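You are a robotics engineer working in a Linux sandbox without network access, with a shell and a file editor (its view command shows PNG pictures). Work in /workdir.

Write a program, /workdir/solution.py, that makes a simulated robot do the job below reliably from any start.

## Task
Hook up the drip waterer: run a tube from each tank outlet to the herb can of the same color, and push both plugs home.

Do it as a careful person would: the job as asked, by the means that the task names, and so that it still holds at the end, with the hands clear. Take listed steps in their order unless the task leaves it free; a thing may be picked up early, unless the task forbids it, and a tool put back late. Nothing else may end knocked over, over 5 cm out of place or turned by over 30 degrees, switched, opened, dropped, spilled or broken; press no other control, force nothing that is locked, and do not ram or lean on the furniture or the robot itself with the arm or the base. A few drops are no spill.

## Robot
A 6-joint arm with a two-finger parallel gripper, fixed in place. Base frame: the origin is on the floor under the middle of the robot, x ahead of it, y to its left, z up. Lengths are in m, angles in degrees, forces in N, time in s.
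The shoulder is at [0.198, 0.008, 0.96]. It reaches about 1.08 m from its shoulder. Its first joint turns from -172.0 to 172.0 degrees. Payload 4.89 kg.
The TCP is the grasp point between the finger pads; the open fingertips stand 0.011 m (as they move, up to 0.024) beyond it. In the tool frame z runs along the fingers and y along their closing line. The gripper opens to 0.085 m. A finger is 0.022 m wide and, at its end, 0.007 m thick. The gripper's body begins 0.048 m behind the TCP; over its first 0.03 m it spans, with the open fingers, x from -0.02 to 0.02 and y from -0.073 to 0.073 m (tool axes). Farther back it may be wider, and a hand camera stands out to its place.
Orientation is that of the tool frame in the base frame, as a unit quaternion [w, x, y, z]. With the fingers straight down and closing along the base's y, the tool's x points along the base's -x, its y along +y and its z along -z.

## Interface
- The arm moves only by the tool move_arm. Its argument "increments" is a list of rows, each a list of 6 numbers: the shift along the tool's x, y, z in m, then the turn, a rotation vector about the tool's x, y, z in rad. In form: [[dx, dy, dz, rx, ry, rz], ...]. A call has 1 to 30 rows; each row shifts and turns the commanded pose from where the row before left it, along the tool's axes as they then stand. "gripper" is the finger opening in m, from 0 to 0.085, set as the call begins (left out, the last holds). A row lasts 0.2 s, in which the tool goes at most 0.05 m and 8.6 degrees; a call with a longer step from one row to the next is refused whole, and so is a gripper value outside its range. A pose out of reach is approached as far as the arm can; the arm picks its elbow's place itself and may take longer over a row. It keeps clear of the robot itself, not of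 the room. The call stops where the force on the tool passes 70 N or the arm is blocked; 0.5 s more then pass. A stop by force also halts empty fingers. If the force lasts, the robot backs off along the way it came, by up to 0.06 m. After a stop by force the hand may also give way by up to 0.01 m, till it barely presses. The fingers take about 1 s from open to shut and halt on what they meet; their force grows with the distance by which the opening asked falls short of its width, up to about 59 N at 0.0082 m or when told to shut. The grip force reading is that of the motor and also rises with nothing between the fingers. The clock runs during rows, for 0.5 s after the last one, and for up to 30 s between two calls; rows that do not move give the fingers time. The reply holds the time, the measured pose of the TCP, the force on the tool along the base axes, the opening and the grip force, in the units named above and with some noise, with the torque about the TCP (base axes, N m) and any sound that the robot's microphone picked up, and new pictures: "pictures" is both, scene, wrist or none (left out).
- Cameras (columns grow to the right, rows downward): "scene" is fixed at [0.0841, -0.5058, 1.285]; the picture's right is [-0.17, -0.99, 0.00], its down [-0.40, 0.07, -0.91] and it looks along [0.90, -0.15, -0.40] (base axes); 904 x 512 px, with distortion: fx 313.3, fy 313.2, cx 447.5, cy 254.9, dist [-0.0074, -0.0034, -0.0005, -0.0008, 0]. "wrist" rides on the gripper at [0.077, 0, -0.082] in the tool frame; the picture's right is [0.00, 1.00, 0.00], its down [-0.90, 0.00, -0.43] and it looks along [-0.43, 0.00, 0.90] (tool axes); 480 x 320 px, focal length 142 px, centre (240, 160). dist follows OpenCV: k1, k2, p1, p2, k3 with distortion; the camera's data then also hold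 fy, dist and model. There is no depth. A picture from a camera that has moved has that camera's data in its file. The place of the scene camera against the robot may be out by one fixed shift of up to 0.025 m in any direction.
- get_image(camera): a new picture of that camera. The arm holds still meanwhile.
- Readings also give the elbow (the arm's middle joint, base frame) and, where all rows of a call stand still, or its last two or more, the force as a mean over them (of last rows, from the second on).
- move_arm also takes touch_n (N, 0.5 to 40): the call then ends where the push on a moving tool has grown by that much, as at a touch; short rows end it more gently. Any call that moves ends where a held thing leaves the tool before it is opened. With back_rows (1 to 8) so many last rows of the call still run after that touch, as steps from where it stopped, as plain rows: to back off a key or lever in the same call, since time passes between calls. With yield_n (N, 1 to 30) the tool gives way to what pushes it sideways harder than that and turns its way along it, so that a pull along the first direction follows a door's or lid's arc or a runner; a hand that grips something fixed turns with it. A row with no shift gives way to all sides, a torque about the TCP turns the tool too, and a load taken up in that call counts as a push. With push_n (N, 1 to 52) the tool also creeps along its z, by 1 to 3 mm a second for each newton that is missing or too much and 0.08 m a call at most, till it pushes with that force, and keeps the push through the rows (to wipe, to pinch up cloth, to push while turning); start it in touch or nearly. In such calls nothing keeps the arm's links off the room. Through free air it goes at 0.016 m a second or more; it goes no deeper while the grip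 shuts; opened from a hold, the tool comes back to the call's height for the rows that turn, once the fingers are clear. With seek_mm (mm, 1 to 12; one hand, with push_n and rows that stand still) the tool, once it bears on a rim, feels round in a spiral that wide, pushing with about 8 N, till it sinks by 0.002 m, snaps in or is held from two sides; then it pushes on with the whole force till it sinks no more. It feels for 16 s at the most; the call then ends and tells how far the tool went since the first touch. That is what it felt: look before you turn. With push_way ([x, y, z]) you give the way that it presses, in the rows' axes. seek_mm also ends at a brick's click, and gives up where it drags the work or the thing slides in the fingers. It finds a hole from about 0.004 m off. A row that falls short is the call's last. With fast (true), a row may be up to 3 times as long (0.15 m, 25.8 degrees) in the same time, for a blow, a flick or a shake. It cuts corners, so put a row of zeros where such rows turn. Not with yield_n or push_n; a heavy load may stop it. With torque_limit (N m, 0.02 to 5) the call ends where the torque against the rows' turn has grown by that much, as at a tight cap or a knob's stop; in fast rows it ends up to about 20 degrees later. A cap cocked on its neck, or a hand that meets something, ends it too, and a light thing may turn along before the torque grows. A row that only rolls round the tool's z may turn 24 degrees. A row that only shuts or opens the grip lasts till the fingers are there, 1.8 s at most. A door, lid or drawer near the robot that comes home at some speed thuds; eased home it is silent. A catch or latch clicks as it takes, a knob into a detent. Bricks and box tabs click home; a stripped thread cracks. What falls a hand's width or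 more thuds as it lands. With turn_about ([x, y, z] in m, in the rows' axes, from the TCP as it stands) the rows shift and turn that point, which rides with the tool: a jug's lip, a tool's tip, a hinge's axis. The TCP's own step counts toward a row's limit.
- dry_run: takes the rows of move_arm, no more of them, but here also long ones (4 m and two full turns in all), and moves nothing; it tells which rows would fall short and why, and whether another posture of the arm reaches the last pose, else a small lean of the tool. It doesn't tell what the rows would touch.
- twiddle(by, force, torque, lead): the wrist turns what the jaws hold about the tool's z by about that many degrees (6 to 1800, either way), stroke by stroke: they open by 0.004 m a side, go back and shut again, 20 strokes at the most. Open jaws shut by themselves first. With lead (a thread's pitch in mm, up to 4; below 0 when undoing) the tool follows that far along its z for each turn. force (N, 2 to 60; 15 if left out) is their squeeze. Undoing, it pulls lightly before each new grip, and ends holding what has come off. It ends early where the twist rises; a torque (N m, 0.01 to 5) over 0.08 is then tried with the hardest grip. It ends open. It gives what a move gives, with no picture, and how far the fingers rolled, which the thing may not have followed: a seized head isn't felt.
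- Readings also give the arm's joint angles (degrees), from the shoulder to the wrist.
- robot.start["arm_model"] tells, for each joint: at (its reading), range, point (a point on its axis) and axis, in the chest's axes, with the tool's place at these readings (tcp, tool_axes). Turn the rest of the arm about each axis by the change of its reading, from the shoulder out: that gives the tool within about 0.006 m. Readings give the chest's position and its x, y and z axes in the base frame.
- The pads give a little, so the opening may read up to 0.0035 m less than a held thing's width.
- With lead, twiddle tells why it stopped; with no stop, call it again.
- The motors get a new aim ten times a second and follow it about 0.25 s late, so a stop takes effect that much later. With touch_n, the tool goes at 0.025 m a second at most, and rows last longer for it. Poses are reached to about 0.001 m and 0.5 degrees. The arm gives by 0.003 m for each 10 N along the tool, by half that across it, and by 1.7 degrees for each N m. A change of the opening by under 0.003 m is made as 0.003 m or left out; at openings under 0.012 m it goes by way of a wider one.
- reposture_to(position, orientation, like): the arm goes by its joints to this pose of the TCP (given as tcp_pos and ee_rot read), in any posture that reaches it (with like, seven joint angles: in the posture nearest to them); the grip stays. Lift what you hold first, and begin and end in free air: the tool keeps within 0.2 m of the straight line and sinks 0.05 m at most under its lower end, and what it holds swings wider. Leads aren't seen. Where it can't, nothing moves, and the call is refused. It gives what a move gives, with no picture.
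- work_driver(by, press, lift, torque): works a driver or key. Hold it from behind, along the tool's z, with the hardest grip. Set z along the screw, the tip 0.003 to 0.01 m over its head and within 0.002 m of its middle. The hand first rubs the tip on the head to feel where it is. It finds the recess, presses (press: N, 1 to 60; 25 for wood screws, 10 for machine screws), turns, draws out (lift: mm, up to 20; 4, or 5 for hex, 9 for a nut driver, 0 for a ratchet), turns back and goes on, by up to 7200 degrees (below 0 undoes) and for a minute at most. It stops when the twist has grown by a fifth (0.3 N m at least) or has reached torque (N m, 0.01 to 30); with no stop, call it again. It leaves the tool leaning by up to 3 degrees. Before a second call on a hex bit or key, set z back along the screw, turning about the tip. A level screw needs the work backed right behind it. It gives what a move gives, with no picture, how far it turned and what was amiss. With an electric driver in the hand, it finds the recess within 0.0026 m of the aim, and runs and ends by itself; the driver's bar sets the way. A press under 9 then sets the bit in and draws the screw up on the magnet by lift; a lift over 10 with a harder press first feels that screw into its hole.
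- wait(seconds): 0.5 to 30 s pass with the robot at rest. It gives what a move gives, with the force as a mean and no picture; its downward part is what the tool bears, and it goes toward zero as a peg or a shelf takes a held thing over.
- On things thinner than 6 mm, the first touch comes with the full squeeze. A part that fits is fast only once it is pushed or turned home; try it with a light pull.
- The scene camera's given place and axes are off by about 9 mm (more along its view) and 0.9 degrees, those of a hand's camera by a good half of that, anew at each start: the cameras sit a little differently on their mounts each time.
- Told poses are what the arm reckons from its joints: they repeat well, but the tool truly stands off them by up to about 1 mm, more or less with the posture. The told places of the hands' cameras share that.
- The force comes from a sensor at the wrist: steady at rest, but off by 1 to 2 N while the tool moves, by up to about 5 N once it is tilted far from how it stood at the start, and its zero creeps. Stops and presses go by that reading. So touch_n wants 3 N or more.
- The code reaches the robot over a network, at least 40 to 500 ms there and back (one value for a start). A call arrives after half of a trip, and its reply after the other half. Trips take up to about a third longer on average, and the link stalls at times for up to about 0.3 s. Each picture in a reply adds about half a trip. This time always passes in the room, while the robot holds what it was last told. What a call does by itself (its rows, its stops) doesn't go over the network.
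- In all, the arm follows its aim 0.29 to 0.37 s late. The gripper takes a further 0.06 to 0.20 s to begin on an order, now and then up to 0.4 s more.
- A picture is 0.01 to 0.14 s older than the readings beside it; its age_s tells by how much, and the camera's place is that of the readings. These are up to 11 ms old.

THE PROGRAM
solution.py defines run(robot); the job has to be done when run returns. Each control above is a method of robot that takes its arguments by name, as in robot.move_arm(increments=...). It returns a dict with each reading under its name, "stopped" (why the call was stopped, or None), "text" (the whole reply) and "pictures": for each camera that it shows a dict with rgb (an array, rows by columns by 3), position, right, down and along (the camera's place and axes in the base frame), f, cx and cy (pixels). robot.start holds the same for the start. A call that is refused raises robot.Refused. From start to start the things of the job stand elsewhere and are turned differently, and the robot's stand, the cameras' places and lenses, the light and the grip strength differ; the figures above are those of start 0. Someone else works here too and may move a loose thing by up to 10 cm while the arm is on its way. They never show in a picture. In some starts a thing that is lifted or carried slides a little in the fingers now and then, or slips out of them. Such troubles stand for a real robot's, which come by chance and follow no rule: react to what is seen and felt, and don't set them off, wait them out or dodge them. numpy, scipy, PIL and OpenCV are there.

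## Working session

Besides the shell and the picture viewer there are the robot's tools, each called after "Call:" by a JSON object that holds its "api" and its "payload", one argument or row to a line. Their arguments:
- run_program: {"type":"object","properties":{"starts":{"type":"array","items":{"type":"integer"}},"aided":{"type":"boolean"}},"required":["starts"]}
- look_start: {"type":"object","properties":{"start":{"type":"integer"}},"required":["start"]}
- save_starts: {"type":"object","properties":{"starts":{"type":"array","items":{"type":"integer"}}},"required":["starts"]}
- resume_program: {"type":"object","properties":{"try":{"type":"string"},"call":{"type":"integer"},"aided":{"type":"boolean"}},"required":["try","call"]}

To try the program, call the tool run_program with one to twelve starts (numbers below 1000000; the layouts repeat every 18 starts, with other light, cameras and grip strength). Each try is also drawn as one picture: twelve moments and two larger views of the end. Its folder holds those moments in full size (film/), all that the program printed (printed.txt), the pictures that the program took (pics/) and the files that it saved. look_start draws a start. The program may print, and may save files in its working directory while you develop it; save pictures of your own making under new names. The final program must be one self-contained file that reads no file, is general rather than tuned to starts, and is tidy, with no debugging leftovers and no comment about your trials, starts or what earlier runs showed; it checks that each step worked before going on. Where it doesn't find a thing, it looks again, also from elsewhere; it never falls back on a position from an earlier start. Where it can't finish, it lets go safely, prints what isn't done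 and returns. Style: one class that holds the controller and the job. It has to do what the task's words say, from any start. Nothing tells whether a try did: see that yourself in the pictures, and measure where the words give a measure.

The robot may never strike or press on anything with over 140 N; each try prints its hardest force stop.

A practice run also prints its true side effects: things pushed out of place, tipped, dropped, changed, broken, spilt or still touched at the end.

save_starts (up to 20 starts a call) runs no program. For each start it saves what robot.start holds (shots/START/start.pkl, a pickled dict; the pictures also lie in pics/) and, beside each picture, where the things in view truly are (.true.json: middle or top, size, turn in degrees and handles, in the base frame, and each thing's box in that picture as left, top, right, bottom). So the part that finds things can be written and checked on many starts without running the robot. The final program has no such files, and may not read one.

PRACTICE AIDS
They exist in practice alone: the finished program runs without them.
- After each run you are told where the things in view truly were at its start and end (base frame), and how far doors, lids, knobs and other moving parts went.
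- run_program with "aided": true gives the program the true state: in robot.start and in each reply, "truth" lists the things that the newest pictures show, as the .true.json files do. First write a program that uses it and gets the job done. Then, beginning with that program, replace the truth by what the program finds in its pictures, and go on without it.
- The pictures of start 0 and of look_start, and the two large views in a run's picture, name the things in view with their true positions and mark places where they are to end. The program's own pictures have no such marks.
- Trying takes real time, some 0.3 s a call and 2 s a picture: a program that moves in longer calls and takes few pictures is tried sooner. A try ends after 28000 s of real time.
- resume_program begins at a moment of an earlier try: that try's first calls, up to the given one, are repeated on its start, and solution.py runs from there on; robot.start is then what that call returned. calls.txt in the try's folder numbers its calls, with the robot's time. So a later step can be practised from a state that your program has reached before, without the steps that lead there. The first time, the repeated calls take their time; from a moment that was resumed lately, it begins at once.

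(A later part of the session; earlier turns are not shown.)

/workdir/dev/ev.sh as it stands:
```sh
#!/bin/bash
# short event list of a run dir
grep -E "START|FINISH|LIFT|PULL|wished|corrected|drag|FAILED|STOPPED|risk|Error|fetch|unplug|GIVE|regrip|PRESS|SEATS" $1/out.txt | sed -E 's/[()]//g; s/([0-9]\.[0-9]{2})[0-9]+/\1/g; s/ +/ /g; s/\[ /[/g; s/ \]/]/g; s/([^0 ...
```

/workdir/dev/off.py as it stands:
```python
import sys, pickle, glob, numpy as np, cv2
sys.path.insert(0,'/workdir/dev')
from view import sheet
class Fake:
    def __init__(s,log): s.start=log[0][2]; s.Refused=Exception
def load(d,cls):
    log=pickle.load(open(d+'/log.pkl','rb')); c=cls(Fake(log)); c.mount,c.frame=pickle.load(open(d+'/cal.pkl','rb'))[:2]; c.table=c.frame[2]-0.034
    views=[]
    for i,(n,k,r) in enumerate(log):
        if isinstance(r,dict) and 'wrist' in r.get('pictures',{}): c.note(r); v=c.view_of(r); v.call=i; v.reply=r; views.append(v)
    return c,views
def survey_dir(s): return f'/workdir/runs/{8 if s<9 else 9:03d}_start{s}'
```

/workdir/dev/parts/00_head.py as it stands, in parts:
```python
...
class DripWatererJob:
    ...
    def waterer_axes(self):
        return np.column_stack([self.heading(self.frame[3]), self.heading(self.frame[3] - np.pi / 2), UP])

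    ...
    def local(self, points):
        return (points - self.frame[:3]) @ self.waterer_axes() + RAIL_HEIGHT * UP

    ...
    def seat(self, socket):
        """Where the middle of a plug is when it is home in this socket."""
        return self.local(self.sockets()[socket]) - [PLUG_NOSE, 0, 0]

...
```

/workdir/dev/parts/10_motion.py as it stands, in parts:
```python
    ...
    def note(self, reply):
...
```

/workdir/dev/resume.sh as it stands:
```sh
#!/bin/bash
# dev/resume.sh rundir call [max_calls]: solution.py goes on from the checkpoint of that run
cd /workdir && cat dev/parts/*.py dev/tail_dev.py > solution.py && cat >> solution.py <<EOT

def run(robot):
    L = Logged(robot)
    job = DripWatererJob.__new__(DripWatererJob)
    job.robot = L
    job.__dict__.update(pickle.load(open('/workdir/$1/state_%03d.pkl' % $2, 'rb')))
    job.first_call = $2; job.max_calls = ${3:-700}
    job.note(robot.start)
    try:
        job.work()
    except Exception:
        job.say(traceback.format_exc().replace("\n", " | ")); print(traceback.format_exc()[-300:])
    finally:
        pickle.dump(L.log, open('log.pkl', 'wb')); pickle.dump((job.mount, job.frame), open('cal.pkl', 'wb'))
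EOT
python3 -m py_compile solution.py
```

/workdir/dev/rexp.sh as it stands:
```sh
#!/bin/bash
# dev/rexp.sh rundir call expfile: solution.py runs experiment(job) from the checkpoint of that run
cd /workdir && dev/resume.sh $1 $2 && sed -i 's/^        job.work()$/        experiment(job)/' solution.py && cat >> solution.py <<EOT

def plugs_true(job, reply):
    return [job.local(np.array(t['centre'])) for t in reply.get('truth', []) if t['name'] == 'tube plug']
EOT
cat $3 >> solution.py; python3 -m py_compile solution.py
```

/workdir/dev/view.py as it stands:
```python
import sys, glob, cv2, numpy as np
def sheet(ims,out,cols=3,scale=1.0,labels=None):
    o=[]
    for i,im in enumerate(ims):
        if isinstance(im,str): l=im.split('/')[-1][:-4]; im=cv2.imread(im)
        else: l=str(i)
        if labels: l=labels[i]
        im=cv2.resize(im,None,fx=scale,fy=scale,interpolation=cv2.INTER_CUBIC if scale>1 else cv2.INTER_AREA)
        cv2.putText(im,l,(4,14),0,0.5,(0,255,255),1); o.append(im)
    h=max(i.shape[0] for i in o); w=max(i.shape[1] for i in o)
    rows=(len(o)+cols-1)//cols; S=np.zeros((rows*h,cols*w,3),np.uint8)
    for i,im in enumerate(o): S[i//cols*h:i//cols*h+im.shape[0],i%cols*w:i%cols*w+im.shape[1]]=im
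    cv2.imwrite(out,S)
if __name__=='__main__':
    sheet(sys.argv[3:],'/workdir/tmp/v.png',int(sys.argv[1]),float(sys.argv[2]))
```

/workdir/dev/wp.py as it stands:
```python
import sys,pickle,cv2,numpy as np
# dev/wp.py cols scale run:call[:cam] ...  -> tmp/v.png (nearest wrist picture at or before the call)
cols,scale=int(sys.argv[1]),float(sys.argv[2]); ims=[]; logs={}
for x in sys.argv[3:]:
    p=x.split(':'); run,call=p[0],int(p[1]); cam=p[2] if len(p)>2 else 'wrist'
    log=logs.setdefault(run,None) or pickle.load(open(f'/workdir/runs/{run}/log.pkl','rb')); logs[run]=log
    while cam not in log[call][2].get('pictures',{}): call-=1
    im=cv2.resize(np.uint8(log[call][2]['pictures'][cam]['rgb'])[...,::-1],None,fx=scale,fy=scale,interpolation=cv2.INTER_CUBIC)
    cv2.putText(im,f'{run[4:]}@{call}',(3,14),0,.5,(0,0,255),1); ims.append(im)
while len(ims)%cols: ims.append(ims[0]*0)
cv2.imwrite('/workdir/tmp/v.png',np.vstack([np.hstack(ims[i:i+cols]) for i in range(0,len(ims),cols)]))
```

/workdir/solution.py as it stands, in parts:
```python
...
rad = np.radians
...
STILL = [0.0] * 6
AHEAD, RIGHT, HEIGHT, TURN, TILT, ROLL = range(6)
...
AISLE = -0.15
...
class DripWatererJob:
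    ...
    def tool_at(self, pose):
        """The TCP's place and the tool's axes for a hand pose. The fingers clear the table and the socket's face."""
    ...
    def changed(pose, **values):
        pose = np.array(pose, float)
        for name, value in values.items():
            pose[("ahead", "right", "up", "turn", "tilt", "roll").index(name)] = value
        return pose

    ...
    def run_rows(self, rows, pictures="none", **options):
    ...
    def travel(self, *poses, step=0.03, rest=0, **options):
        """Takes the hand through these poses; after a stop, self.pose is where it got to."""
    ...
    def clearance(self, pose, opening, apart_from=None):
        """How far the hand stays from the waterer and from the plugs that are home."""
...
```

View /workdir/tmp/v.png

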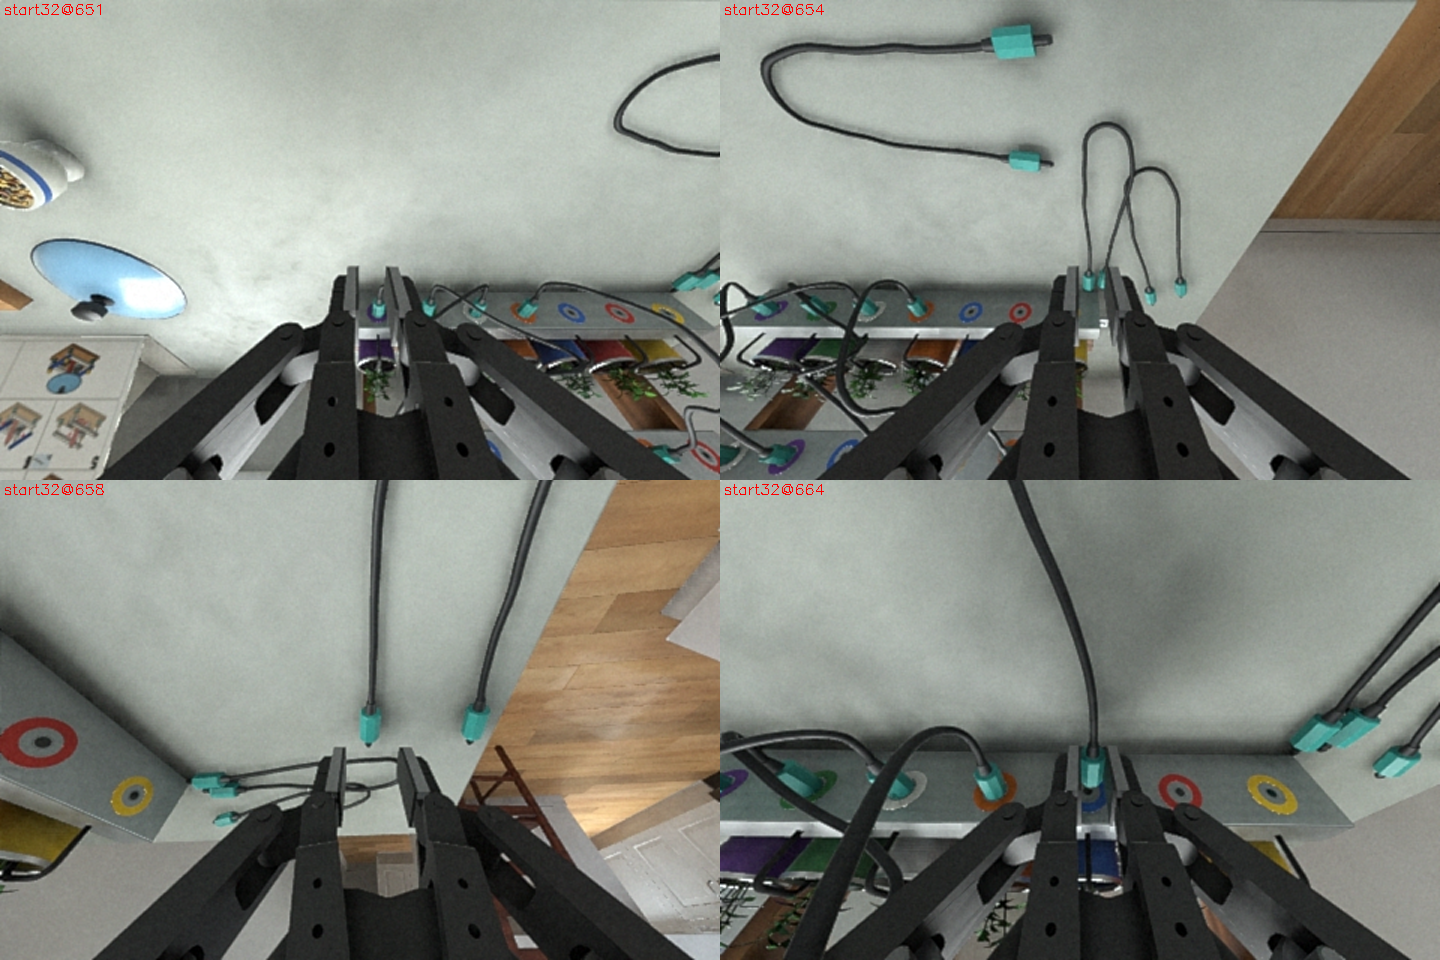

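```bash
cd /workdir && cat > tmp/catch.py <<'EOF'
import sys; sys.path.insert(0,'dev')
from off import *; from job import *
def go(run,calls,idle_call,cands):
    log=pickle.load(open(f'runs/{run}/log.pkl','rb')); j=DripWatererJob(Fake(log)); j.mount,j.frame=pickle.load(open(f'runs/{run}/cal.pkl','rb'))[:2]
    idle=np.array(log[idle_call][2]['force']); m0=np.array(log[idle_call][2]['moment'])
    np.set_printoptions(precision=3,suppress=True,linewidth=200)
    A=[];b=[]
    for c in calls:
        r=log[c][2]; j.note(r); F=np.array(r['force'])-idle; M=np.array(r['moment'])-m0
        Ft,Mt=F@j.axes,M@j.axes
        print(c,'tcp',j.local(j.pos),'F(aru)',F@j.waterer_axes(),'Ft',Ft,'Mt',Mt,'gap',j.gap,r.get('heard'))
        S=np.array([[0,-Ft[2],Ft[1]],[Ft[2],0,-Ft[0]],[-Ft[1],Ft[0],0]]); A.append(-S); b.append(Mt)
    p=np.linalg.lstsq(np.vstack(A),np.concatenate(b),rcond=None)[0]; print('point in tool',p)
go('025_start32',range(675,693),658,None)
go('025_start25',range(394,420),391,None)
EOF
python3 tmp/catch.py
```

```text
675 tcp [-0.022 -0.064  0.055] F(aru) [-3.4   -0.201 -0.4  ] Ft [ 3.38   0.175 -0.551] Mt [-0.091 -0.009  0.047] gap 0.0147 None
676 tcp [-0.022 -0.063  0.054] F(aru) [-1.1  0.7  0.5] Ft [ 0.913 -0.716 -0.777] Mt [-0.082 -0.038  0.076] gap 0.0147 None
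677 tcp [-0.022 -0.064  0.054] F(aru) [-0.9  0.3  1. ] Ft [ 0.585 -0.319 -1.207] Mt [-0.032 -0.119  0.073] gap 0.0253 None
678 tcp [-0.023 -0.063  0.09 ] F(aru) [-0.2  0.3  0. ] Ft [ 0.19  -0.3   -0.061] Mt [-0.049 -0.05   0.11 ] gap 0.0253 None
679 tcp [-0.055 -0.065  0.088] F(aru) [ 3.201 -1.599 -1.6  ] Ft [-2.571  1.595  2.491] Mt [-0.019  0.14  -0.058] gap 0.0253 None
680 tcp [-0.04  -0.063  0.11 ] F(aru) [ 3.7   -0.298 -9.2  ] Ft [-0.564  0.092  9.904] Mt [-0.528 -0.11   0.028] gap 0.0253 None
681 tcp [-0.043 -0.064  0.107] F(aru) [ 3.3   -0.699 -6.2  ] Ft [-1.258  0.546  6.924] Mt [-0.269 -0.001 -0.019] gap 0.0253 None
682 tcp [-0.028 -0.064  0.119] F(aru) [ 1.9   -0.399 -6.2  ] Ft [0.154 0.364 6.485] Mt [-0.291 -0.11   0.043] gap 0.0253 None
683 tcp [-0.034 -0.065  0.116] F(aru) [ 3.801 -2.198 -5.2  ] Ft [-2.067  2.199  6.1  ] Mt [-0.136  0.079 -0.031] gap 0.0253 None
684 tcp [-0.02  -0.065  0.124] F(aru) [ 1.7   -0.599 -6.8  ] Ft [0.567 0.494 6.995] Mt [-0.307 -0.119  0.091] gap 0.0253 None
685 tcp [-0.029 -0.065  0.12 ] F(aru) [ 3.001 -1.999 -4.9  ] Ft [-1.398  2.044  5.557] Mt [-0.133  0.049 -0.021] gap 0.0253 None
686 tcp [-0.015 -0.065  0.128] F(aru) [ 1.5   -0.799 -7.1  ] Ft [0.827 0.686 7.221] Mt [-0.316 -0.172  0.092] gap 0.0253 None
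687 tcp [-0.022 -0.066  0.125] F(aru) [ 3.601 -2.799 -6.1  ] Ft [-1.55   2.821  6.903] Mt [-0.133  0.079 -0.02 ] gap 0.0253 None
688 tcp [-0.008 -0.066  0.132] F(aru) [ 0.8 -1.  -7.3] Ft [1.577 0.886 7.187] Mt [-0.269 -0.211  0.077] gap 0.0253 None
689 tcp [-0.055 -0.076  0.116] F(aru) [15.104 -8.994 -9.8  ] Ft [-13.367   8.424  12.466] Mt [ 0.037  0.978 -0.633] gap 0.0248 None
690 tcp [-0.071 -0.086  0.105] F(aru) [17.403 -7.893 -7.3  ] Ft [-15.895   6.823  10.921] Mt [ 0.009  1.157 -0.76 ] gap 0.0155 None
691 tcp [-0.084 -0.091  0.097] F(aru) [11.601 -3.195 -3.6  ] Ft [-10.755   2.231   6.092] Mt [-0.092  0.839 -0.313] gap 0.0155 pop
692 tcp [-0.161 -0.002  0.167] F(aru) [-0.2  0.1  0.5] Ft [ 0.094 -0.105 -0.529] Mt [ 0.013 -0.051  0.079] gap 0.016 thud
point in tool [ 0.011 -0.049 -0.08 ]
394 tcp [-0.093  0.262  0.025] F(aru) [0.499 0.701 0.2  ] Ft [-0.789 -0.34  -0.203] Mt [-0.039  0.129 -0.011] gap 0.0027 None
395 tcp [-0.094  0.158  0.04 ] F(aru) [ 3.199  1.103 -0.2  ] Ft [-2.946 -1.669  0.149] Mt [-0.165  0.222  0.141] gap 0.0027 None
396 tcp [-0.093  0.158  0.043] F(aru) [ 3.999  1.404 -0.7  ] Ft [-3.649 -2.158  0.692] Mt [-0.182  0.24   0.238] gap 0.0027 None
397 tcp [-0.094  0.158  0.028] F(aru) [3.797 2.804 1.1  ] Ft [-3.168 -3.491 -1.125] Mt [-0.391  0.215  0.202] gap 0.0027 None
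398 tcp [-0.093  0.159  0.028] F(aru) [1.599 0.802 0.5  ] Ft [-1.413 -1.086 -0.524] Mt [-0.145  0.113  0.051] gap 0.0116 None
399 tcp [-0.093  0.155  0.056] F(aru) [10.401 -1.189 -8.2  ] Ft [-10.458  -0.603   8.192] Mt [0.278 0.512 0.677] gap 0.0116 None
400 tcp [-0.094  0.155  0.055] F(aru) [ 6.601 -0.493 -4.5  ] Ft [-6.668 -0.538  4.394] Mt [0.12  0.386 0.384] gap 0.0116 None
401 tcp [-0.079  0.155  0.079] F(aru) [ 6.201 -0.593 -7.5  ] Ft [-6.119 -0.648  7.562] Mt [0.263 0.28  0.407] gap 0.0116 None
402 tcp [-0.083  0.154  0.077] F(aru) [ 4.999  0.505 -4.5  ] Ft [-4.864 -1.366  4.47 ] Mt [0.079 0.273 0.318] gap 0.0116 None
403 tcp [-0.068  0.153  0.099] F(aru) [ 6.201 -1.093 -9.8  ] Ft [-6.281 -0.108  9.81 ] Mt [0.411 0.24  0.368] gap 0.0116 None
404 tcp [-0.071  0.153  0.097] F(aru) [ 5.5   -0.194 -6.1  ] Ft [-5.513 -0.72   6.049] Mt [0.193 0.315 0.268] gap 0.0116 None
405 tcp [-0.056  0.153  0.11 ] F(aru) [ 3.5    0.004 -5.9  ] Ft [-3.428 -0.689  5.902] Mt [0.2   0.166 0.179] gap 0.0116 None
406 tcp [-0.061  0.153  0.107] F(aru) [ 4.399  1.205 -4.8  ] Ft [-4.148 -2.008  4.754] Mt [0.042 0.252 0.221] gap 0.0116 None
407 tcp [-0.047  0.152  0.118] F(aru) [ 3.3    0.303 -6.   ] Ft [-3.159 -0.865  6.021] Mt [0.165 0.199 0.147] gap 0.0116 None
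408 tcp [-0.054  0.153  0.114] F(aru) [ 4.398  1.805 -4.8  ] Ft [-4.029 -2.642  4.736] Mt [0.001 0.244 0.192] gap 0.0116 None
409 tcp [-0.039  0.153  0.124] F(aru) [ 2.4    0.303 -7.3  ] Ft [-2.199 -0.674  7.338] Mt [0.211 0.075 0.116] gap 0.0116 None
410 tcp [-0.078  0.158  0.108] F(aru) [ 20.092   7.921 -11.   ] Ft [-19.972 -10.648   8.668] Mt [-0.467  1.485  0.946] gap 0.0116 None
411 tcp [-0.088  0.164  0.098] F(aru) [20.991  8.522 -7.5  ] Ft [-20.716 -10.848   4.76 ] Mt [-0.709  1.583  0.999] gap 0.0156 None
412 tcp [-0.098  0.166  0.089] F(aru) [19.694  5.321 -7.1  ] Ft [-20.027  -6.984   4.093] Mt [-0.512  1.525  0.858] gap 0.0156 None
413 tcp [-0.1    0.167  0.084] F(aru) [23.293  6.824 -5.8  ] Ft [-23.041  -9.209   2.665] Mt [-0.717  1.803  1.015] gap 0.0156 None
414 tcp [-0.105  0.17   0.082] F(aru) [29.593  7.031 -9.2  ] Ft [-29.831  -9.737   5.012] Mt [-0.562  2.024  1.462] gap 0.0152 None
415 tcp [-0.107  0.171  0.079] F(aru) [28.592  7.83  -7.2  ] Ft [-28.442 -10.562   3.181] Mt [-0.751  1.967  1.382] gap 0.0156 None
416 tcp [-0.101  0.17   0.078] F(aru) [11.597  2.412 -3.2  ] Ft [-11.563  -3.704   1.768] Mt [-0.241  0.923  0.5  ] gap 0.0156 None
417 tcp [-0.083  0.168  0.089] F(aru) [ 7.2   -0.092 -5.6  ] Ft [-7.161 -1.126  5.537] Mt [0.16  0.434 0.385] gap 0.0156 None
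418 tcp [-0.085  0.168  0.088] F(aru) [ 5.7   -0.094 -3.9  ] Ft [-5.716 -0.866  3.779] Mt [0.115 0.34  0.289] gap 0.0156 None
419 tcp [-0.069  0.167  0.104] F(aru) [ 3.9   -0.096 -5.3  ] Ft [-3.796 -0.599  5.342] Mt [0.133 0.163 0.226] gap 0.0156 None
point in tool [ 0.016  0.052 -0.077]
```

```bash
cd /workdir && awk -F'[][]' '$2>=78 && $2<=150' runs/025_start19/out.txt | cut -c1-200; python3 - <<'EOF'
import sys; sys.path.insert(0,'dev')
from off import *; from job import *
run='025_start19'
log=pickle.load(open(f'runs/{run}/log.pkl','rb')); j=DripWatererJob(Fake(log)); j.mount,j.frame=pickle.load(open(f'runs/{run}/cal.pkl','rb'))[:2]
np.set_printoptions(precision=4,suppress=True,linewidth=200)
for c in range(82,102):
    n,k,r=log[c]; j.note(r)
    pl=[j.local(np.array(t['centre']))-j.seat(1) for t in r.get('truth',[]) if t['name']=='tube plug']
    pl=min(pl,key=np.linalg.norm) if pl else None
    print(c,j.local(j.pos),(j.force@j.waterer_axes()).round(1),j.gap,pl,(r['stopped'] or '')[:90],r.get('heard'))
EOF
```

```text
[79] look 12 costs [ 8. 10. 12. 11. 14. 13.] doubt [0.  0.  0.  0.2 0.2 0. ] top [0.008 0.006 0.007 0.007 0.011 0.006] under [((-0.28), (-0.29)), ((0.09), (0.13)), ((0.09), (0.13)), ((0.09), (0.03))]
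[79] START 1 2.8061 under 0
[79] pick [-0.094 -0.245] 0.0075 [18. 18.  0.] 0.026 1.74
[82] STOPPED [-0.095 -0.245  0.01   0.314  0.314  0.   ] [ 0.4 -1.6  2.8] stopped in row 5: the force on the tool changed by as much a
[83]  gap 0.0148 [ 1.43 -0.4   2.39]
[86]  before 1 0.0148 0.899 -2.0 -1.6
[91]   seek  [-7.796 -1.788  5.301] [0.0042, -0.0009, 0.0044]
[91]   push 6.9712 -7.7965 [-6.971 -1.475 -0.77 ] None 0.0144
[92]   push 13.9514 -5.675 [-13.951   0.296   2.18 ] None 0.0144
[93]   push 22.9665 -5.1094 [-22.966  -0.608   2.46 ] None 0.0144
[94]   push 31.1411 -3.766 [-31.141   0.222   3.   ] None 0.0144
[95]   push 42.3556 -3.3418 [-42.356  -0.181   2.67 ] None 0.0144
[99] STOPPED [-0.031 -0.129  0.041  0.     0.314  0.   ] [ 0.7 -1.3  0.3] stopped in row 4: the held thing left the tool; the commande
[100]  before 1 0.0 0.3046 -40.0 -8.8
[100] FAILED to plug in 1 0.0
[108] look 12 costs [10. 13. 10. 19. 14. 14.] doubt [0.  0.  0.2 0.  0.  0.2] top [0.006 0.006 0.006 0.03  0.007 0.011] under [((-0.28), (-0.17)), ((0.09), (0.13)), ((0.09), (0.13)), ((0.09), (0.03))]
[108] PULL [-0.084 -0.27 ] 0.0 2.0969
[108] pick [-0.084 -0.27 ] 0.0075 [-45.558   0.      0.   ] 0.03 2.0969
[111] STOPPED [-0.084 -0.269  0.01  -0.795  0.     0.   ] [-0.1  0.5  1.5] stopped in row 5: the force on the tool changed by as much a
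[112]  gap 0.0148 [ 0.62 -1.21  3.29]
[113] lane -0.04 -0.34
[115] STOPPED [-0.214 -0.249  0.292 -0.795  0.     0.   ] [ 0.5 -2.  -2. ] stopped in row 11: the force on the tool changed by as much 
[117] STOPPED [-0.214 -0.219  0.301 -0.795  0.     0.   ] [ 0.7 -0.9 -1.2] stopped in row 12: the force on the tool changed by as much 
[119] STOPPED [-0.214 -0.25   0.296 -0.795  0.     0.   ] [ 1.  -1.5 -1.9] stopped in row 13: the force on the tool changed by as much 
[123] STOPPED [-0.13  -0.251  0.013 -0.795  0.     0.   ] [0.5 0.7 3.6] stopped in row 5: the force on the tool changed by as much a
[133] look 11 costs [ 9. 11. 12. 14. 13.] doubt [0.  0.  0.2 0.2 0. ] top [0.007 0.006 0.007 0.012 0.007] under [((-0.27), (-0.23)), ((0.09), (0.13)), ((0.09), (0.13)), ((0.09), (0.03)), ((0.03), (0.0
[143] look 11 costs [ 9. 12. 12. 12. 16.] doubt [0.  0.  0.  0.2 0.2] top [0.006 0.007 0.006 0.007 0.011] under [((-0.27), (-0.23)), ((0.09), (0.13)), ((0.09), (0.13)), ((0.09), (0.03))]
82 [-0.105 -0.248  0.03 ] [1.4 0.8 2.8] 0.0264 [ 0.0026  0.0648 -0.    ] stopped in row 5: the force on the tool changed by as much as was asked; the commanded pos None
83 [-0.105  -0.2482  0.0304] [ 1.3 -0.7  2.4] 0.0148 [ 0.0026  0.0648 -0.    ]  None
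84 [-0.1053 -0.2485  0.0569] [ 0.8  0.4 -0.3] 0.0148 [ 0.0026  0.0648 -0.    ]  None
85 [-0.0424 -0.128   0.0535] [ 0.8  0.  -0.2] 0.0148 [-0.0172 -0.0002 -0.003 ]  None
86 [-0.0414 -0.1282  0.0534] [ 0.6  0.3 -0.3] 0.0148 [-0.0158 -0.0002 -0.003 ]  None
87 [-0.0379 -0.127   0.0543] [ 0.8  0.  -0.3] 0.0148 [-0.0129  0.0012 -0.003 ]  None
88 [-0.03   -0.1295  0.059 ] [-6.8  0.4  0.8] 0.0144 [-0.0051  0.0005 -0.    ]  None
89 [-0.03   -0.1295  0.0591] [-7.9 -5.5 -0.2] 0.0144 [-0.0051  0.0005 -0.    ]  None
90 [-0.03   -0.1296  0.0591] [-7.  -3.9 -0.7] 0.0144 [-0.0051  0.0005 -0.    ]  None
91 [-0.03   -0.1298  0.0591] [-6.1 -1.5 -1.1] 0.0144 [-0.0051  0.0005 -0.    ]  None
92 [-0.0279 -0.1299  0.0591] [-13.1   0.3   1.9] 0.0144 [-0.003  -0.0002 -0.    ]  None
93 [-0.0273 -0.1299  0.0595] [-22.1  -0.6   2.2] 0.0144 [-0.003  -0.0002  0.001 ]  None
94 [-0.026  -0.1297  0.0595] [-30.3   0.2   2.7] 0.0144 [-0.0016 -0.0002  0.001 ]  None
95 [-0.0256 -0.1296  0.0596] [-41.5  -0.2   2.4] 0.0144 [-0.0016 -0.0002  0.001 ]  None
96 [-0.0256 -0.1296  0.0596] [-41.6   0.    2.3] 0.0144 [-0.0016 -0.0002  0.001 ]  None
97 [-0.0263 -0.1296  0.0597] [-5.8  1.4 -5.3] 0.0144 [-0.0016 -0.0002  0.001 ]  None
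98 [-0.0265 -0.1295  0.0597] [-0.2  0.1 -3.1] 0.0144 [-0.0016 -0.0002  0.001 ]  None
99 [-0.0418 -0.1295  0.0604] [1.4 0.4 0.3] 0.0 [-0.0023  0.0005 -0.001 ] stopped in row 4: the held thing left the tool; the commanded pose is now the measured one None
100 [-0.0424 -0.1289  0.0574] [-0.8 -2.1  9.2] 0.0 [-0.003   0.0012 -0.002 ]  None
101 [-0.1603 -0.1278  0.1676] [ 0.8  0.3 -0.1] 0.0 [-0.003   0.0012 -0.001 ]  None
```

```bash
cd /workdir && cat > dev/rexp2.sh <<'EOF'
#!/bin/bash
# dev/rexp2.sh rundir statecall expfile: experiment(job) from a later moment than the checkpoint; job.guess_pose(turn,tilt,roll)
cd /workdir && dev/rexp.sh $1 $2 $3 && cat >> solution.py <<EOT

def guess_pose(job, turn, tilt, roll=0.0):
    pose = np.array([0, 0, 0, turn, tilt, roll], float)
    pose[:3] = (job.pos - job.tool_at(pose)[0]) @ job.waterer_axes()
    job.pose = pose
EOT
python3 -m py_compile solution.py
EOF
chmod +x dev/rexp2.sh
cat > tmp/e_hook.py <<'EOF'

def tell(j, name, r):
    print(name, np.round(j.pose[:3], 3), np.round(np.degrees(j.pose[3:])), 'F', np.round(j.force @ j.waterer_axes(), 1), 'M', np.round(r['moment'], 2), bool(r['stopped']), r.get('heard'))

def experiment(j):
    j.filled.add(2); guess_pose(j, 0, rad(18))
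    tell(j, 'start', j.run_rows([STILL] * 2, pictures='both'))
    r = j.travel(j.changed(j.pose, ahead=AISLE), step=0.01, touch_n=7, pictures='both'); tell(j, 'back', r)
    loaded = np.array(r['moment'])
    r = j.travel(j.changed(j.pose, ahead=j.pose[AHEAD] + 0.015), step=0.01, rest=5, gripper=0.0, pictures='both'); tell(j, 'slack', r)
    side = -np.sign((loaded - r['moment'])[2])
    p0 = j.pose.copy()
    for deg in (25, 50, 75):
        th = side * rad(deg)
        p = np.r_[p0[AHEAD] - 0.05 * abs(np.sin(th)), p0[1:3], th, p0[TILT] * np.cos(th), 0]
        r = j.travel(p, step=0.01, rest=2, touch_n=8, pictures='both'); tell(j, f'turn{deg}', r); print(' room', j.clearance(j.pose, 0))
    r = j.travel(j.changed(j.pose, ahead=AISLE - 0.03), step=0.01, touch_n=7, rest=2, pictures='both'); tell(j, 'out', r)
EOF
dev/rexp2.sh runs/025_start32 647 tmp/e_hook.py; ls runs/025_start32/state_6* ; grep -n "\.log" solution.py | head -3
```

```text
runs/025_start32/state_614.pkl
runs/025_start32/state_640.pkl
runs/025_start32/state_678.pkl
418:        paint = np.array([np.median([np.log((ring.paint + 10) / (ring.face + 10)) for ring in rings], 0) for rings in sightings])
1554:        n = len(self.robot.log) - 1 + getattr(self, 'first_call', 0)
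1558:        if len(self.robot.log) > getattr(self, 'max_calls', 760): raise RuntimeError('too many calls')
```

```bash
cd /workdir && dev/rexp2.sh runs/025_start32 678 tmp/e_hook.py
```

```text
(no output)
```

Call:
{"api": "resume_program", "payload": {
  "try": "025_start32",
  "call": 678,
  "aided": true
}}

```text
start 32: the program ran to its end; ended at 1866 s after 7 calls; force stops 0; side effects: dr tube3 is still touched; picture: runs/026_start32/film.png
truly, at the start (base frame, m): drip tube middle [0.732, -0.471, 0.743]; tube plug middle [0.787, -0.56, 0.747], turned -162.0 degrees; tube plug middle [0.751, -0.579, 0.747], turned -161.0 degrees; drip tube middle [0.667, -0.44, 0.744]; tube plug middle [0.682, -0.543, 0.747], turned 179.0 degrees; tube plug middle [0.661, -0.547, 0.747], turned -175.0 degrees; drip tube middle [0.531, -0.37, 0.745]; tube plug middle [0.577, -0.467, 0.747], turned -170.0 degrees; tube plug middle [0.526, -0.48, 0.747], turned -170.0 degrees; drip tube middle [0.5, -0.363, 0.745]; tube plug middle [0.464, -0.464, 0.748], turned 148.0 degrees; tube plug middle [0.431, -0.444, 0.747], turned 150.0 degrees; drip tube middle [0.351, -0.357, 0.743]; tube plug middle [0.386, -0.459, 0.747], turned -172.0 degrees; tube plug middle [0.346, -0.465, 0.747], turned -172.0 degrees; drip tube middle [0.154, -0.516, 0.743]
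truly, at the end (base frame, m): drip tube middle [0.732, -0.471, 0.743]; tube plug middle [0.787, -0.56, 0.748], turned -162.0 degrees; tube plug middle [0.751, -0.579, 0.748], turned -161.0 degrees; drip tube middle [0.672, -0.441, 0.744]; tube plug middle [0.681, -0.544, 0.748], turned 177.0 degrees; tube plug middle [0.662, -0.548, 0.748], turned -179.0 degrees; drip tube middle [0.51, -0.415, 0.751]; tube plug middle [0.634, -0.327, 0.748], turned -71.0 degrees; tube plug middle [0.509, -0.57, 0.774], turned 180.0 degrees; drip tube middle [0.495, -0.539, 0.867]; tube plug middle [0.445, -0.57, 0.774], turned 180.0 degrees; drip tube middle [0.3, -0.548, 0.837]; tube plug middle [0.381, -0.57, 0.774], turned -179.0 degrees; drip tube middle [0.308, -0.548, 0.848]; drip tube middle [0.397, -0.562, 0.836]; tube plug middle [0.317, -0.57, 0.774], turned 179.0 degrees
start [-0.012 -0.063  0.07 ] [ 0. 18.  0.] F [0.7 0.5 0.4] M [ 0.11 -0.07  0.01] False None
back [-0.043 -0.064  0.069] [ 0. 18.  0.] F [ 3.3 -1.4 -1.3] M [0.24 0.02 0.13] True None
slack [-0.028 -0.064  0.069] [ 0. 18.  0.] F [0.5 0.1 1.1] M [0.08 0.   0.02] False None
turn25 [-0.049 -0.064  0.069] [-25.  16.   0.] F [1.  0.2 0.7] M [ 0.18 -0.03  0.03] False None
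 room 0.025497257824178637
turn50 [-0.066 -0.064  0.069] [-50.  12.   0.] F [ 1.  -0.1  0.2] M [0.15 0.05 0.03] False None
 room 0.02941595458336848
turn75 [-0.076 -0.064  0.069] [-75.   5.   0.] F [ 0.8  0.3 -0.1] M [0.09 0.03 0.01] False None
 room 0.03295812186276369
out [-0.144 -0.064  0.068] [-75.   5.   0.] F [ 3.6 -1.8 -1.5] M [0.38 0.15 0.16] True None
```

```bash
cd /workdir && python3 dev/wp.py 3 1.0 026_start32:1 026_start32:2 026_start32:3 026_start32:4 026_start32:6 026_start32:7 && cp tmp/v.png tmp/v1.png && python3 dev/wp.py 2 0.8 026_start32:2:scene 026_start32:7:scene && python3 -c "
import cv2,numpy as np
a=cv2.imread('tmp/v1.png');b=cv2.imread('tmp/v.png');b=cv2.resize(b,(a.shape[1],b.shape[0]));cv2.imwrite('tmp/v.png',np.vstack([a,b]))"
```

```text
(no output)
```

View /workdir/tmp/v.png

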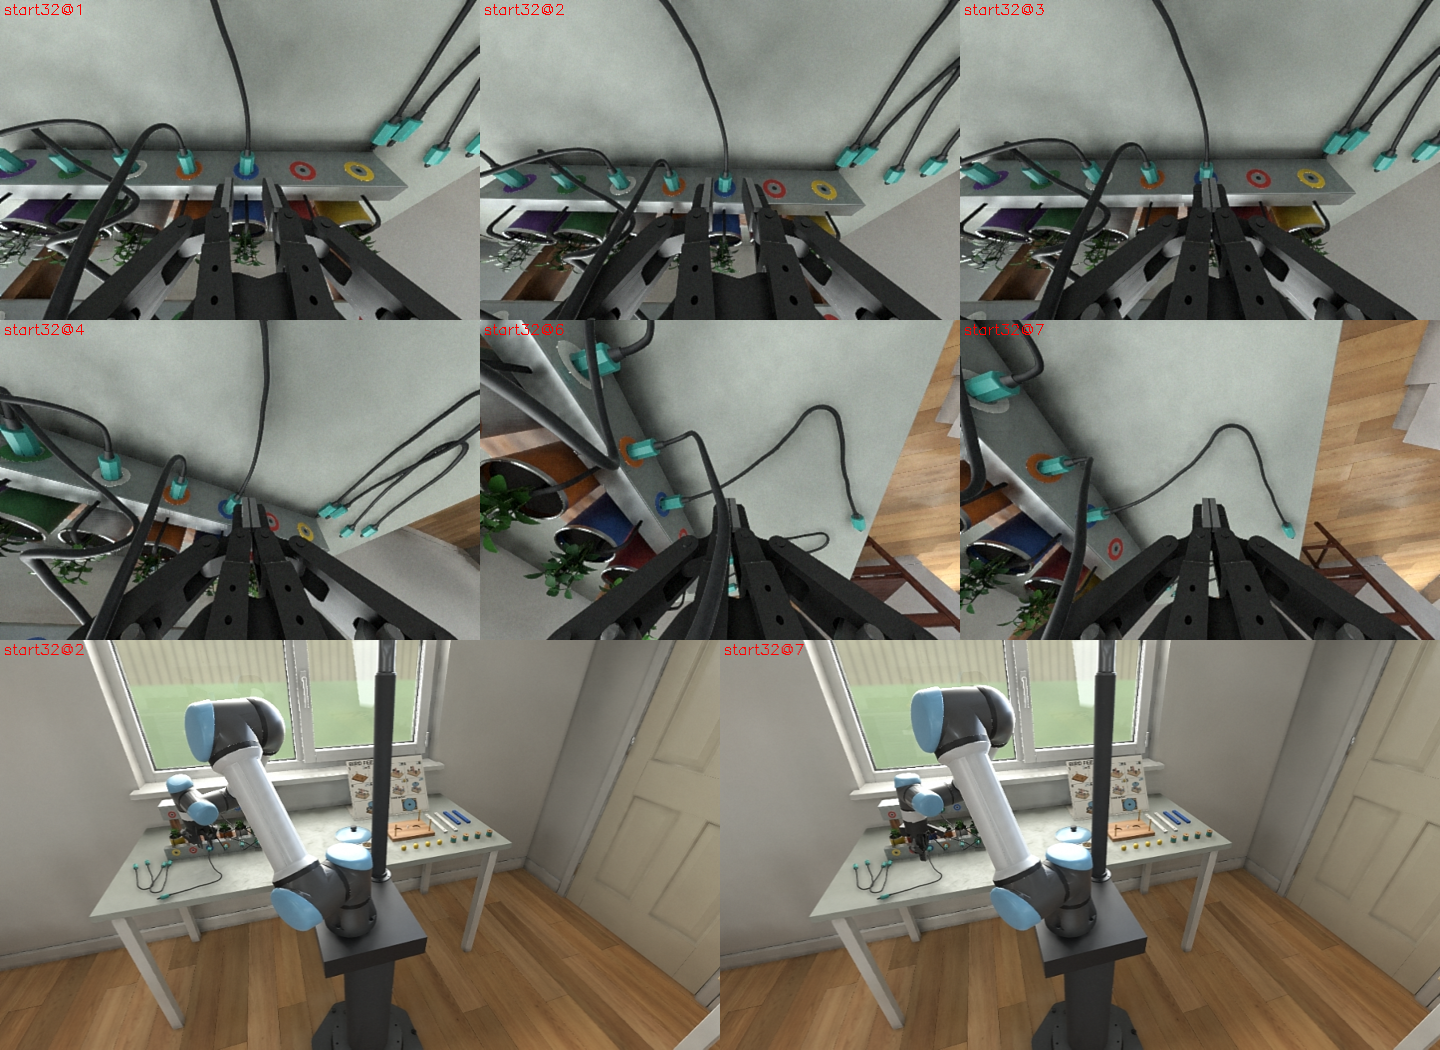

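```bash
cd /workdir && cat > tmp/e_hook.py <<'EOF'

def tell(j, name, r):
    print(name, np.round(j.pose[:3], 3), np.round(np.degrees(j.pose[3:])), 'F', np.round(j.force @ j.waterer_axes(), 1), 'M', np.round(r['moment'], 2), bool(r['stopped']), r.get('heard'))

def experiment(j):
    j.filled.add(2); guess_pose(j, 0, rad(18))
    r = j.travel(j.changed(j.pose, ahead=AISLE), step=0.01, touch_n=7); tell(j, 'back', r)
    loaded = np.array(r['moment'])
    r = j.travel(j.changed(j.pose, ahead=j.pose[AHEAD] + 0.015), step=0.01, rest=5, gripper=0.0); tell(j, 'slack', r)
    side = -np.sign((loaded - r['moment'])[2])
    p0 = j.pose.copy()
    th = side * rad(75)
    r = j.travel(np.r_[p0[AHEAD] - 0.05, p0[1:3], th, 0, 0], step=0.01, rest=2, touch_n=8); tell(j, 'turn', r)
    r = j.travel(j.changed(j.pose, ahead=-0.10, up=0.02), step=0.01, rest=2, touch_n=8, pictures='wrist'); tell(j, 'down', r)
    r = j.travel(j.changed(j.pose, ahead=-0.19), step=0.01, touch_n=7, rest=2, pictures='wrist'); tell(j, 'out', r)
    if r['stopped']:
        for sgn in (1, -1):
            pos, axes = j.tool_at(j.changed(j.pose, roll=sgn * rad(30)))
            print(sgn, 'z axis', axes[:, 2] @ j.waterer_axes())
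        r = j.travel(j.changed(j.pose, ahead=j.pose[AHEAD] - 0.02, roll=-side * rad(30)), step=0.01, touch_n=7, rest=2, pictures='wrist'); tell(j, 'roll', r)
        r = j.travel(j.changed(j.pose, ahead=-0.26), step=0.01, touch_n=7, rest=2, pictures='wrist'); tell(j, 'out', r)
EOF
dev/rexp2.sh runs/025_start32 678 tmp/e_hook.py; python3 - <<'EOF'
import sys; sys.path.insert(0,'dev')
from off import *; from job import *
log=pickle.load(open('runs/026_start32/log.pkl','rb')); j=DripWatererJob(Fake(log)); j.mount,j.frame=pickle.load(open('runs/026_start32/cal.pkl','rb'))[:2]
for roll in (30,-30):
    p=np.array([-.16,-.064,.02,rad(-75),0,rad(roll)]); pos,axes=j.tool_at(p); print(roll,(axes[:,2]@j.waterer_axes()).round(2),j.clearance(p,0))
EOF
```

```text
30 [-0.48 -0.13 -0.87] 0.040898528670411695
-30 [ 0.48  0.13 -0.87] 0.14948663888827102
```

Call:
{"api": "resume_program", "payload": {
  "try": "025_start32",
  "call": 678,
  "aided": false
}}

```text
start 32: the program ran to its end; ended at 1864 s after 5 calls; force stops 0; side effects: none; picture: runs/027_start32/film.png
truly, at the start (base frame, m): drip tube middle [0.732, -0.471, 0.743]; tube plug middle [0.787, -0.56, 0.747], turned -162.0 degrees; tube plug middle [0.751, -0.579, 0.747], turned -161.0 degrees; drip tube middle [0.667, -0.44, 0.744]; tube plug middle [0.682, -0.543, 0.747], turned 179.0 degrees; tube plug middle [0.661, -0.547, 0.747], turned -175.0 degrees; drip tube middle [0.531, -0.37, 0.745]; tube plug middle [0.577, -0.467, 0.747], turned -170.0 degrees; tube plug middle [0.526, -0.48, 0.747], turned -170.0 degrees; drip tube middle [0.5, -0.363, 0.745]; tube plug middle [0.464, -0.464, 0.748], turned 148.0 degrees; tube plug middle [0.431, -0.444, 0.747], turned 150.0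 degrees; drip tube middle [0.351, -0.357, 0.743]; tube plug middle [0.386, -0.459, 0.747], turned -172.0 degrees; tube plug middle [0.346, -0.465, 0.747], turned -172.0 degrees; drip tube middle [0.154, -0.516, 0.743]
truly, at the end (base frame, m): drip tube middle [0.732, -0.471, 0.743]; tube plug middle [0.787, -0.56, 0.748], turned -162.0 degrees; tube plug middle [0.751, -0.579, 0.748], turned -161.0 degrees; drip tube middle [0.672, -0.441, 0.744]; tube plug middle [0.681, -0.544, 0.748], turned 177.0 degrees; tube plug middle [0.662, -0.548, 0.748], turned -179.0 degrees; drip tube middle [0.51, -0.415, 0.751]; tube plug middle [0.634, -0.328, 0.748], turned -69.0 degrees; tube plug middle [0.509, -0.57, 0.774], turned 180.0 degrees; drip tube middle [0.495, -0.543, 0.859]; tube plug middle [0.445, -0.57, 0.774], turned 180.0 degrees; drip tube middle [0.3, -0.548, 0.837]; tube plug middle [0.381, -0.57, 0.774], turned -179.0 degrees; drip tube middle [0.308, -0.548, 0.848]; drip tube middle [0.397, -0.562, 0.836]; tube plug middle [0.317, -0.57, 0.774], turned 179.0 degrees
back [-0.043 -0.064  0.069] [ 0. 18.  0.] F [ 3.7 -1.7 -1.3] M [0.25 0.04 0.13] True None
slack [-0.028 -0.064  0.069] [ 0. 18.  0.] F [0.8 0.7 0.7] M [ 0.09 -0.09  0.06] False None
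turn [-0.078 -0.064  0.069] [-75.   0.   0.] F [0.4 0.4 0.3] M [ 0.04 -0.04  0.  ] False None
down [-0.1   -0.064  0.02 ] [-75.   0.   0.] F [ 0.9 -0.1  0.7] M [0.12 0.03 0.03] False None
out [-0.19  -0.064  0.02 ] [-75.   0.   0.] F [ 0.7  0.2 -0.1] M [ 0.11 -0.04  0.01] False None
```

```bash
cd /workdir; awk -F'[][]' '$2>=205 && $2<=245' runs/025_start19/out.txt | cut -c1-170; python3 dev/judge.py runs/025_start19 | cut -c1-600; dev/ev.sh runs/025_start25 60 120 | cut -c1-6000
```

```text
[207]   seek  it sank and bears again, or is held from  [-17.537  -7.38   -3.6  ] [0.0107, -0.0047, 0.0095]
[207]   push -12.2107 -18.1876 [12.211  1.683 -1.8  ] None 0.0148
[208]   push 0.1337 -17.9048 [-0.134 -1.025  1.51 ] None 0.0148
[209]   push 10.0766 -17.6926 [-10.077   0.468   2.23 ] None 0.0148
[210]   push 21.652 -17.2681 [-21.652   0.595   2.49 ] None 0.0148
[211]   push 31.493 -16.49 [-31.493  -2.649   4.85 ] None 0.0148
[212]   push 34.7681 -12.8129 [-34.768  -0.565   4.12 ] None 0.0148
[213]   push 1.209 1.8242 [-1.209 -0.234  5.23 ] None 0.0148
[214]   push 10.599 2.2484 [-10.599  -0.819   3.21 ] None 0.0148
[215]   push 21.7154 2.3898 [-21.715   0.305   4.71 ] None 0.0148
[216]   push 24.0134 5.2181 [-24.013   0.099   5.46 ] None 0.0148
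[222]   regrip 0.0148
[222]   push -13.5663 -1.9392 [13.566  5.234 -2.67 ] None 0.0148
[223]   push 0.1423 -1.8684 [-0.142  1.414  1.47 ] None 0.0148
[224]   push 12.1553 -1.5857 [-12.155   0.17    2.92 ] None 0.0148
[225]   push 21.3754 -1.3736 [-21.375  -0.769   2.17 ] None 0.0148
[226]   push 33.0724 -1.02 [-33.072   1.628   3.77 ] None 0.0148
[227]   push 44.8379 -0.4545 [-44.838   0.362   4.65 ] None 0.0148
[228]   push 35.6462 6.4752 [-35.646   1.612  -2.08 ] None 0.0148
[234]  before 1 0.0148 0.9423 0.0 -3.6
[234]  corrected [0.001 0.    0.004] 26.0
[238]   seek  [-2.314  1.184 -1.271] [0.0013, -0.002, -0.0007]
[238]   push 7.8829 -1.3735 [-7.883 -2.232 -1.63 ] None 0.0148
[239]   push 13.4341 0.5357 [-13.434  -1.507  -0.63 ] None 0.0148
[240]   push 22.9387 1.7379 [-22.939   0.198   1.03 ] None 0.0148
[241]   push 32.2011 3.1522 [-32.201  -0.882   1.92 ] None 0.0148
[242]   push 41.4504 3.435 [-41.45  -0.35   2.85] None 0.0148
[243]   push 43.79 6.8999 [-43.79   -1.872   0.39 ] snap 0.0148
025_start19 calls 763 pairs seen 4 bad [0, 2] hard [(204, '81')] heard [(233, 'pop')] other [(99, '4: the held thing left the tool; the com')]
[21] S 2 1.45 | [46] F 2 [-.09 -.12] .00 | [49] STOPPED [-.09 -.12 .01 -.62 .31 0.] [-.6 0. 1.9] stoppe | [71] S 1 3.65 | [100] F 1 [-.05 -.25] .00 | [122] regrip .01 | [140] S 3 4.13 under 1 | [185] F 3 [-.07 .12] .00 under 1 | [185] LIFT [-.12 -.02] .15 .15 to [-.11 -.3 .26 0. -.78 0.]  | [205] F 3 [-.07 .11] .00 | [232] S 0 1.97 | [262] F 0 [-.10 -.34] .00 | [289] wished [-.03 -.16] 2.91 inf best [-.03 .17] 6.03 | [289] drag [-.03 -.16] -25.26 [-.08 .01] 20.0 1.49 | [305] S 4 .51 | [350] F 4 [-.15 -.08] .00 | [372] regrip .01 | [390] wished [-.06 .28] 4.24 7.01 best [-.03 .20] 7.95 | [390] drag [-.06 .28] 30.0 [0. 0.] -80.0 1.67 | [395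] STOPPED [-.09 .15 .02 -.19 0. 0.] [2.8 0. -.3] stopped | [400] STOPPED [-.09 .15 .03 -.19 0. 0.] [6.2 1.6 -4.6] stopp | [402] STOPPED [-.07 .15 .05 -.19 0. 0.] [4.6 .6 -4.6] stoppe | [404] STOPPED [-.06 .15 .07 -.19 0. 0.] [5.1 1.3 -6.2] stopp | [405] STOPPED [-.05 .15 .09 -.19 0. 0.] [3.1 1.1 -6.] stoppe | [406] STOPPED [-.05 .15 .08 -.19 0. 0.] [4. -.1 -4.9] stoppe | [407] STOPPED [-.04 .15 .10 -.19 0. 0.] [2.9 .8 -6.1] stoppe | [408] STOPPED [-.04 .15 .09 -.19 0. 0.] [4. -.7 -4.9] stoppe | [409] STOPPED [-.03 .15 .10 -.19 0. 0.] [2. .8 -7.4] stopped | [410] STOPPED [-.07 .15 .09 -.19 0. 0.] [19.7 -6.8 -11.1] st | [411] STOPPED [-.08 .16 .08 -.19 0. 0.] [20.6 -7.4 -7.6] sto | [412] STOPPED [-.09 .16 .07 -.19 0. 0.] [19.3 -4.2 -7.2] sto | [413] STOPPED [-.09 .16 .06 -.19 0. 0.] [22.9 -5.7 -5.9] sto | [414] STOPPED [-.10 .17 .06 -.19 0. 0.] [29.2 -5.9 -9.3] sto | [415] STOPPED [-.10 .17 .06 -.19 0. 0.] [28.2 -6.7 -7.3] sto | [416] STOPPED [-.09 .16 .06 -.19 0. 0.] [11.2 -1.3 -3.3] sto | [417] STOPPED [-.07 .16 .07 -.19 0. 0.] [6.8 1.2 -5.7] stopp | [418] STOPPED [-.08 .16 .07 -.19 0. 0.] [5.3 1.2 -4.] stoppe | [419] STOPPED [-.06 .16 .08 -.19 0. 0.] [3.5 1.2 -5.4] stopp | [420] STOPPED [-.06 .16 .08 -.19 0. 0.] [3.8 .5 -4.1] stoppe | [421] STOPPED [-.05 .16 .09 -.19 0. 0.] [2.6 1.4 -5.1] stopp | [422] STOPPED [-.05 .16 .09 -.19 0. 0.] [3.8 .5 -4.1] stoppe | [423] STOPPED [-.04 .16 .10 -.19 0. 0.] [2.3 1.5 -6.6] stopp | [424] STOPPED [-.05 .16 .10 -.19 0. 0.] [3.1 .6 -5.7] stoppe | [425] STOPPED [-.03 .16 .11 -.19 0. 0.] [2.5 1.3 -7.5] stopp | [426] STOPPED [-.08 .16 .10 -.19 0. 0.] [-.7 -.1 2.1] stoppe | [444] S 5 5.83 | [473] SEATS [1.23 .82 -1.02 .61 .27 -.61 3.21 1.46 1.46 .58  | [507] F 4 None None | [524] F 4 None None | [524] unplug 4 | [544] STOPPED [-.16 -.31 .01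 -1.57 0. 0.] [0. .9 1.3] stoppe | [563] F 5 [-.05 .20] .46 | [563] risk 8.01 | [563] drag -.02 [-.05 .20] 50.67 [0. 0.] 20.0 .01 | [589] F 5 [-.10 .25] .30 | [589] risk .0 | [589] drag -.01 [-.10 .25] 83.90 [0. 0.] 38.0 1.94 | [592] STOPPED [-.10 .22 .01 1.51 0. 0.] [-.5 .7 1.7] stopped | [594] FAILED to take the tube | [611] F 5 [-.10 .25] .16 under 1 | [611] LIFT [-.07 .21] .15 .27 to [-.18 .28 .26 -1.57 -.78 0. | [640] F 5 [-.09 .22] .00 | [677] PULL [-.14 -.31] .0 .19 | [708] PULL [-.15 -.31] .0 .28 | [729] PULL [-.26 -.00] .0 .32 | [752] S 6 2.85 | [772] Traceback most recent call last: | File "solution.py", | 
```

```bash
cd /workdir && ls runs/025_start25/map_* | tail -12 | tr '\n' ' '; python3 dev/view.py 2 1.0 runs/025_start25/map_{507,563,677,708,729,752}.png; awk -F'[][]' '$2>=660 && $2<=755' runs/025_start25/out.txt | grep -v push | cut -c1-170
```

```text
runs/025_start25/map_579.png runs/025_start25/map_589.png runs/025_start25/map_601.png runs/025_start25/map_611.png runs/025_start25/map_630.png runs/025_start25/map_640.png runs/025_start25/map_667.png runs/025_start25/map_677.png runs/025_start25/map_698.png runs/025_start25/map_708.png runs/025_start25/map_729.png runs/025_start25/map_752.png [667] look 3 costs [12.] doubt [0.] top [0.007] under []
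[677] look 3 costs [13.] doubt [0.] top [0.007] under []
[677] PULL [-0.141 -0.316] 0.0 0.19
[677] pick [-0.141 -0.316] 0.0075 [-36.291   0.      0.   ] 0.03 0.19
[681]  gap 0.0149 [-0.56  0.68  0.23]
[682] lane -0.02 -0.32
[698] look 3 costs [12.] doubt [0.] top [0.009] under []
[708] look 3 costs [13.] doubt [0.] top [0.007] under []
[708] PULL [-0.159 -0.315] 0.0 0.2827
[708] pick [-0.159 -0.315] 0.0075 [-54.   0.   0.] 0.03 0.2827
[712]  gap 0.0149 [-0.82  0.62  0.56]
[713] lane -0.02 -0.32
[729] look 4 costs [12. 27.] doubt [0. 0.] top [0.007 0.031] under []
[729] PULL [-0.266 -0.001] 0.0 0.3284
[729] pick [-0.266 -0.001] 0.0075 [-62.72   0.     0.  ] 0.03 0.3284
[733]  gap 0.0149 [-0.21  1.14  0.49]
[734] lane -0.04 -0.34
[752] look 4 costs [12. 33.] doubt [0. 0.] top [0.007 0.033] under []
[752] START 6 2.8526 under 0
[752] pick [-0.121  0.263] 0.0075 [-72.  18.   0.] 0.03 0.0
```

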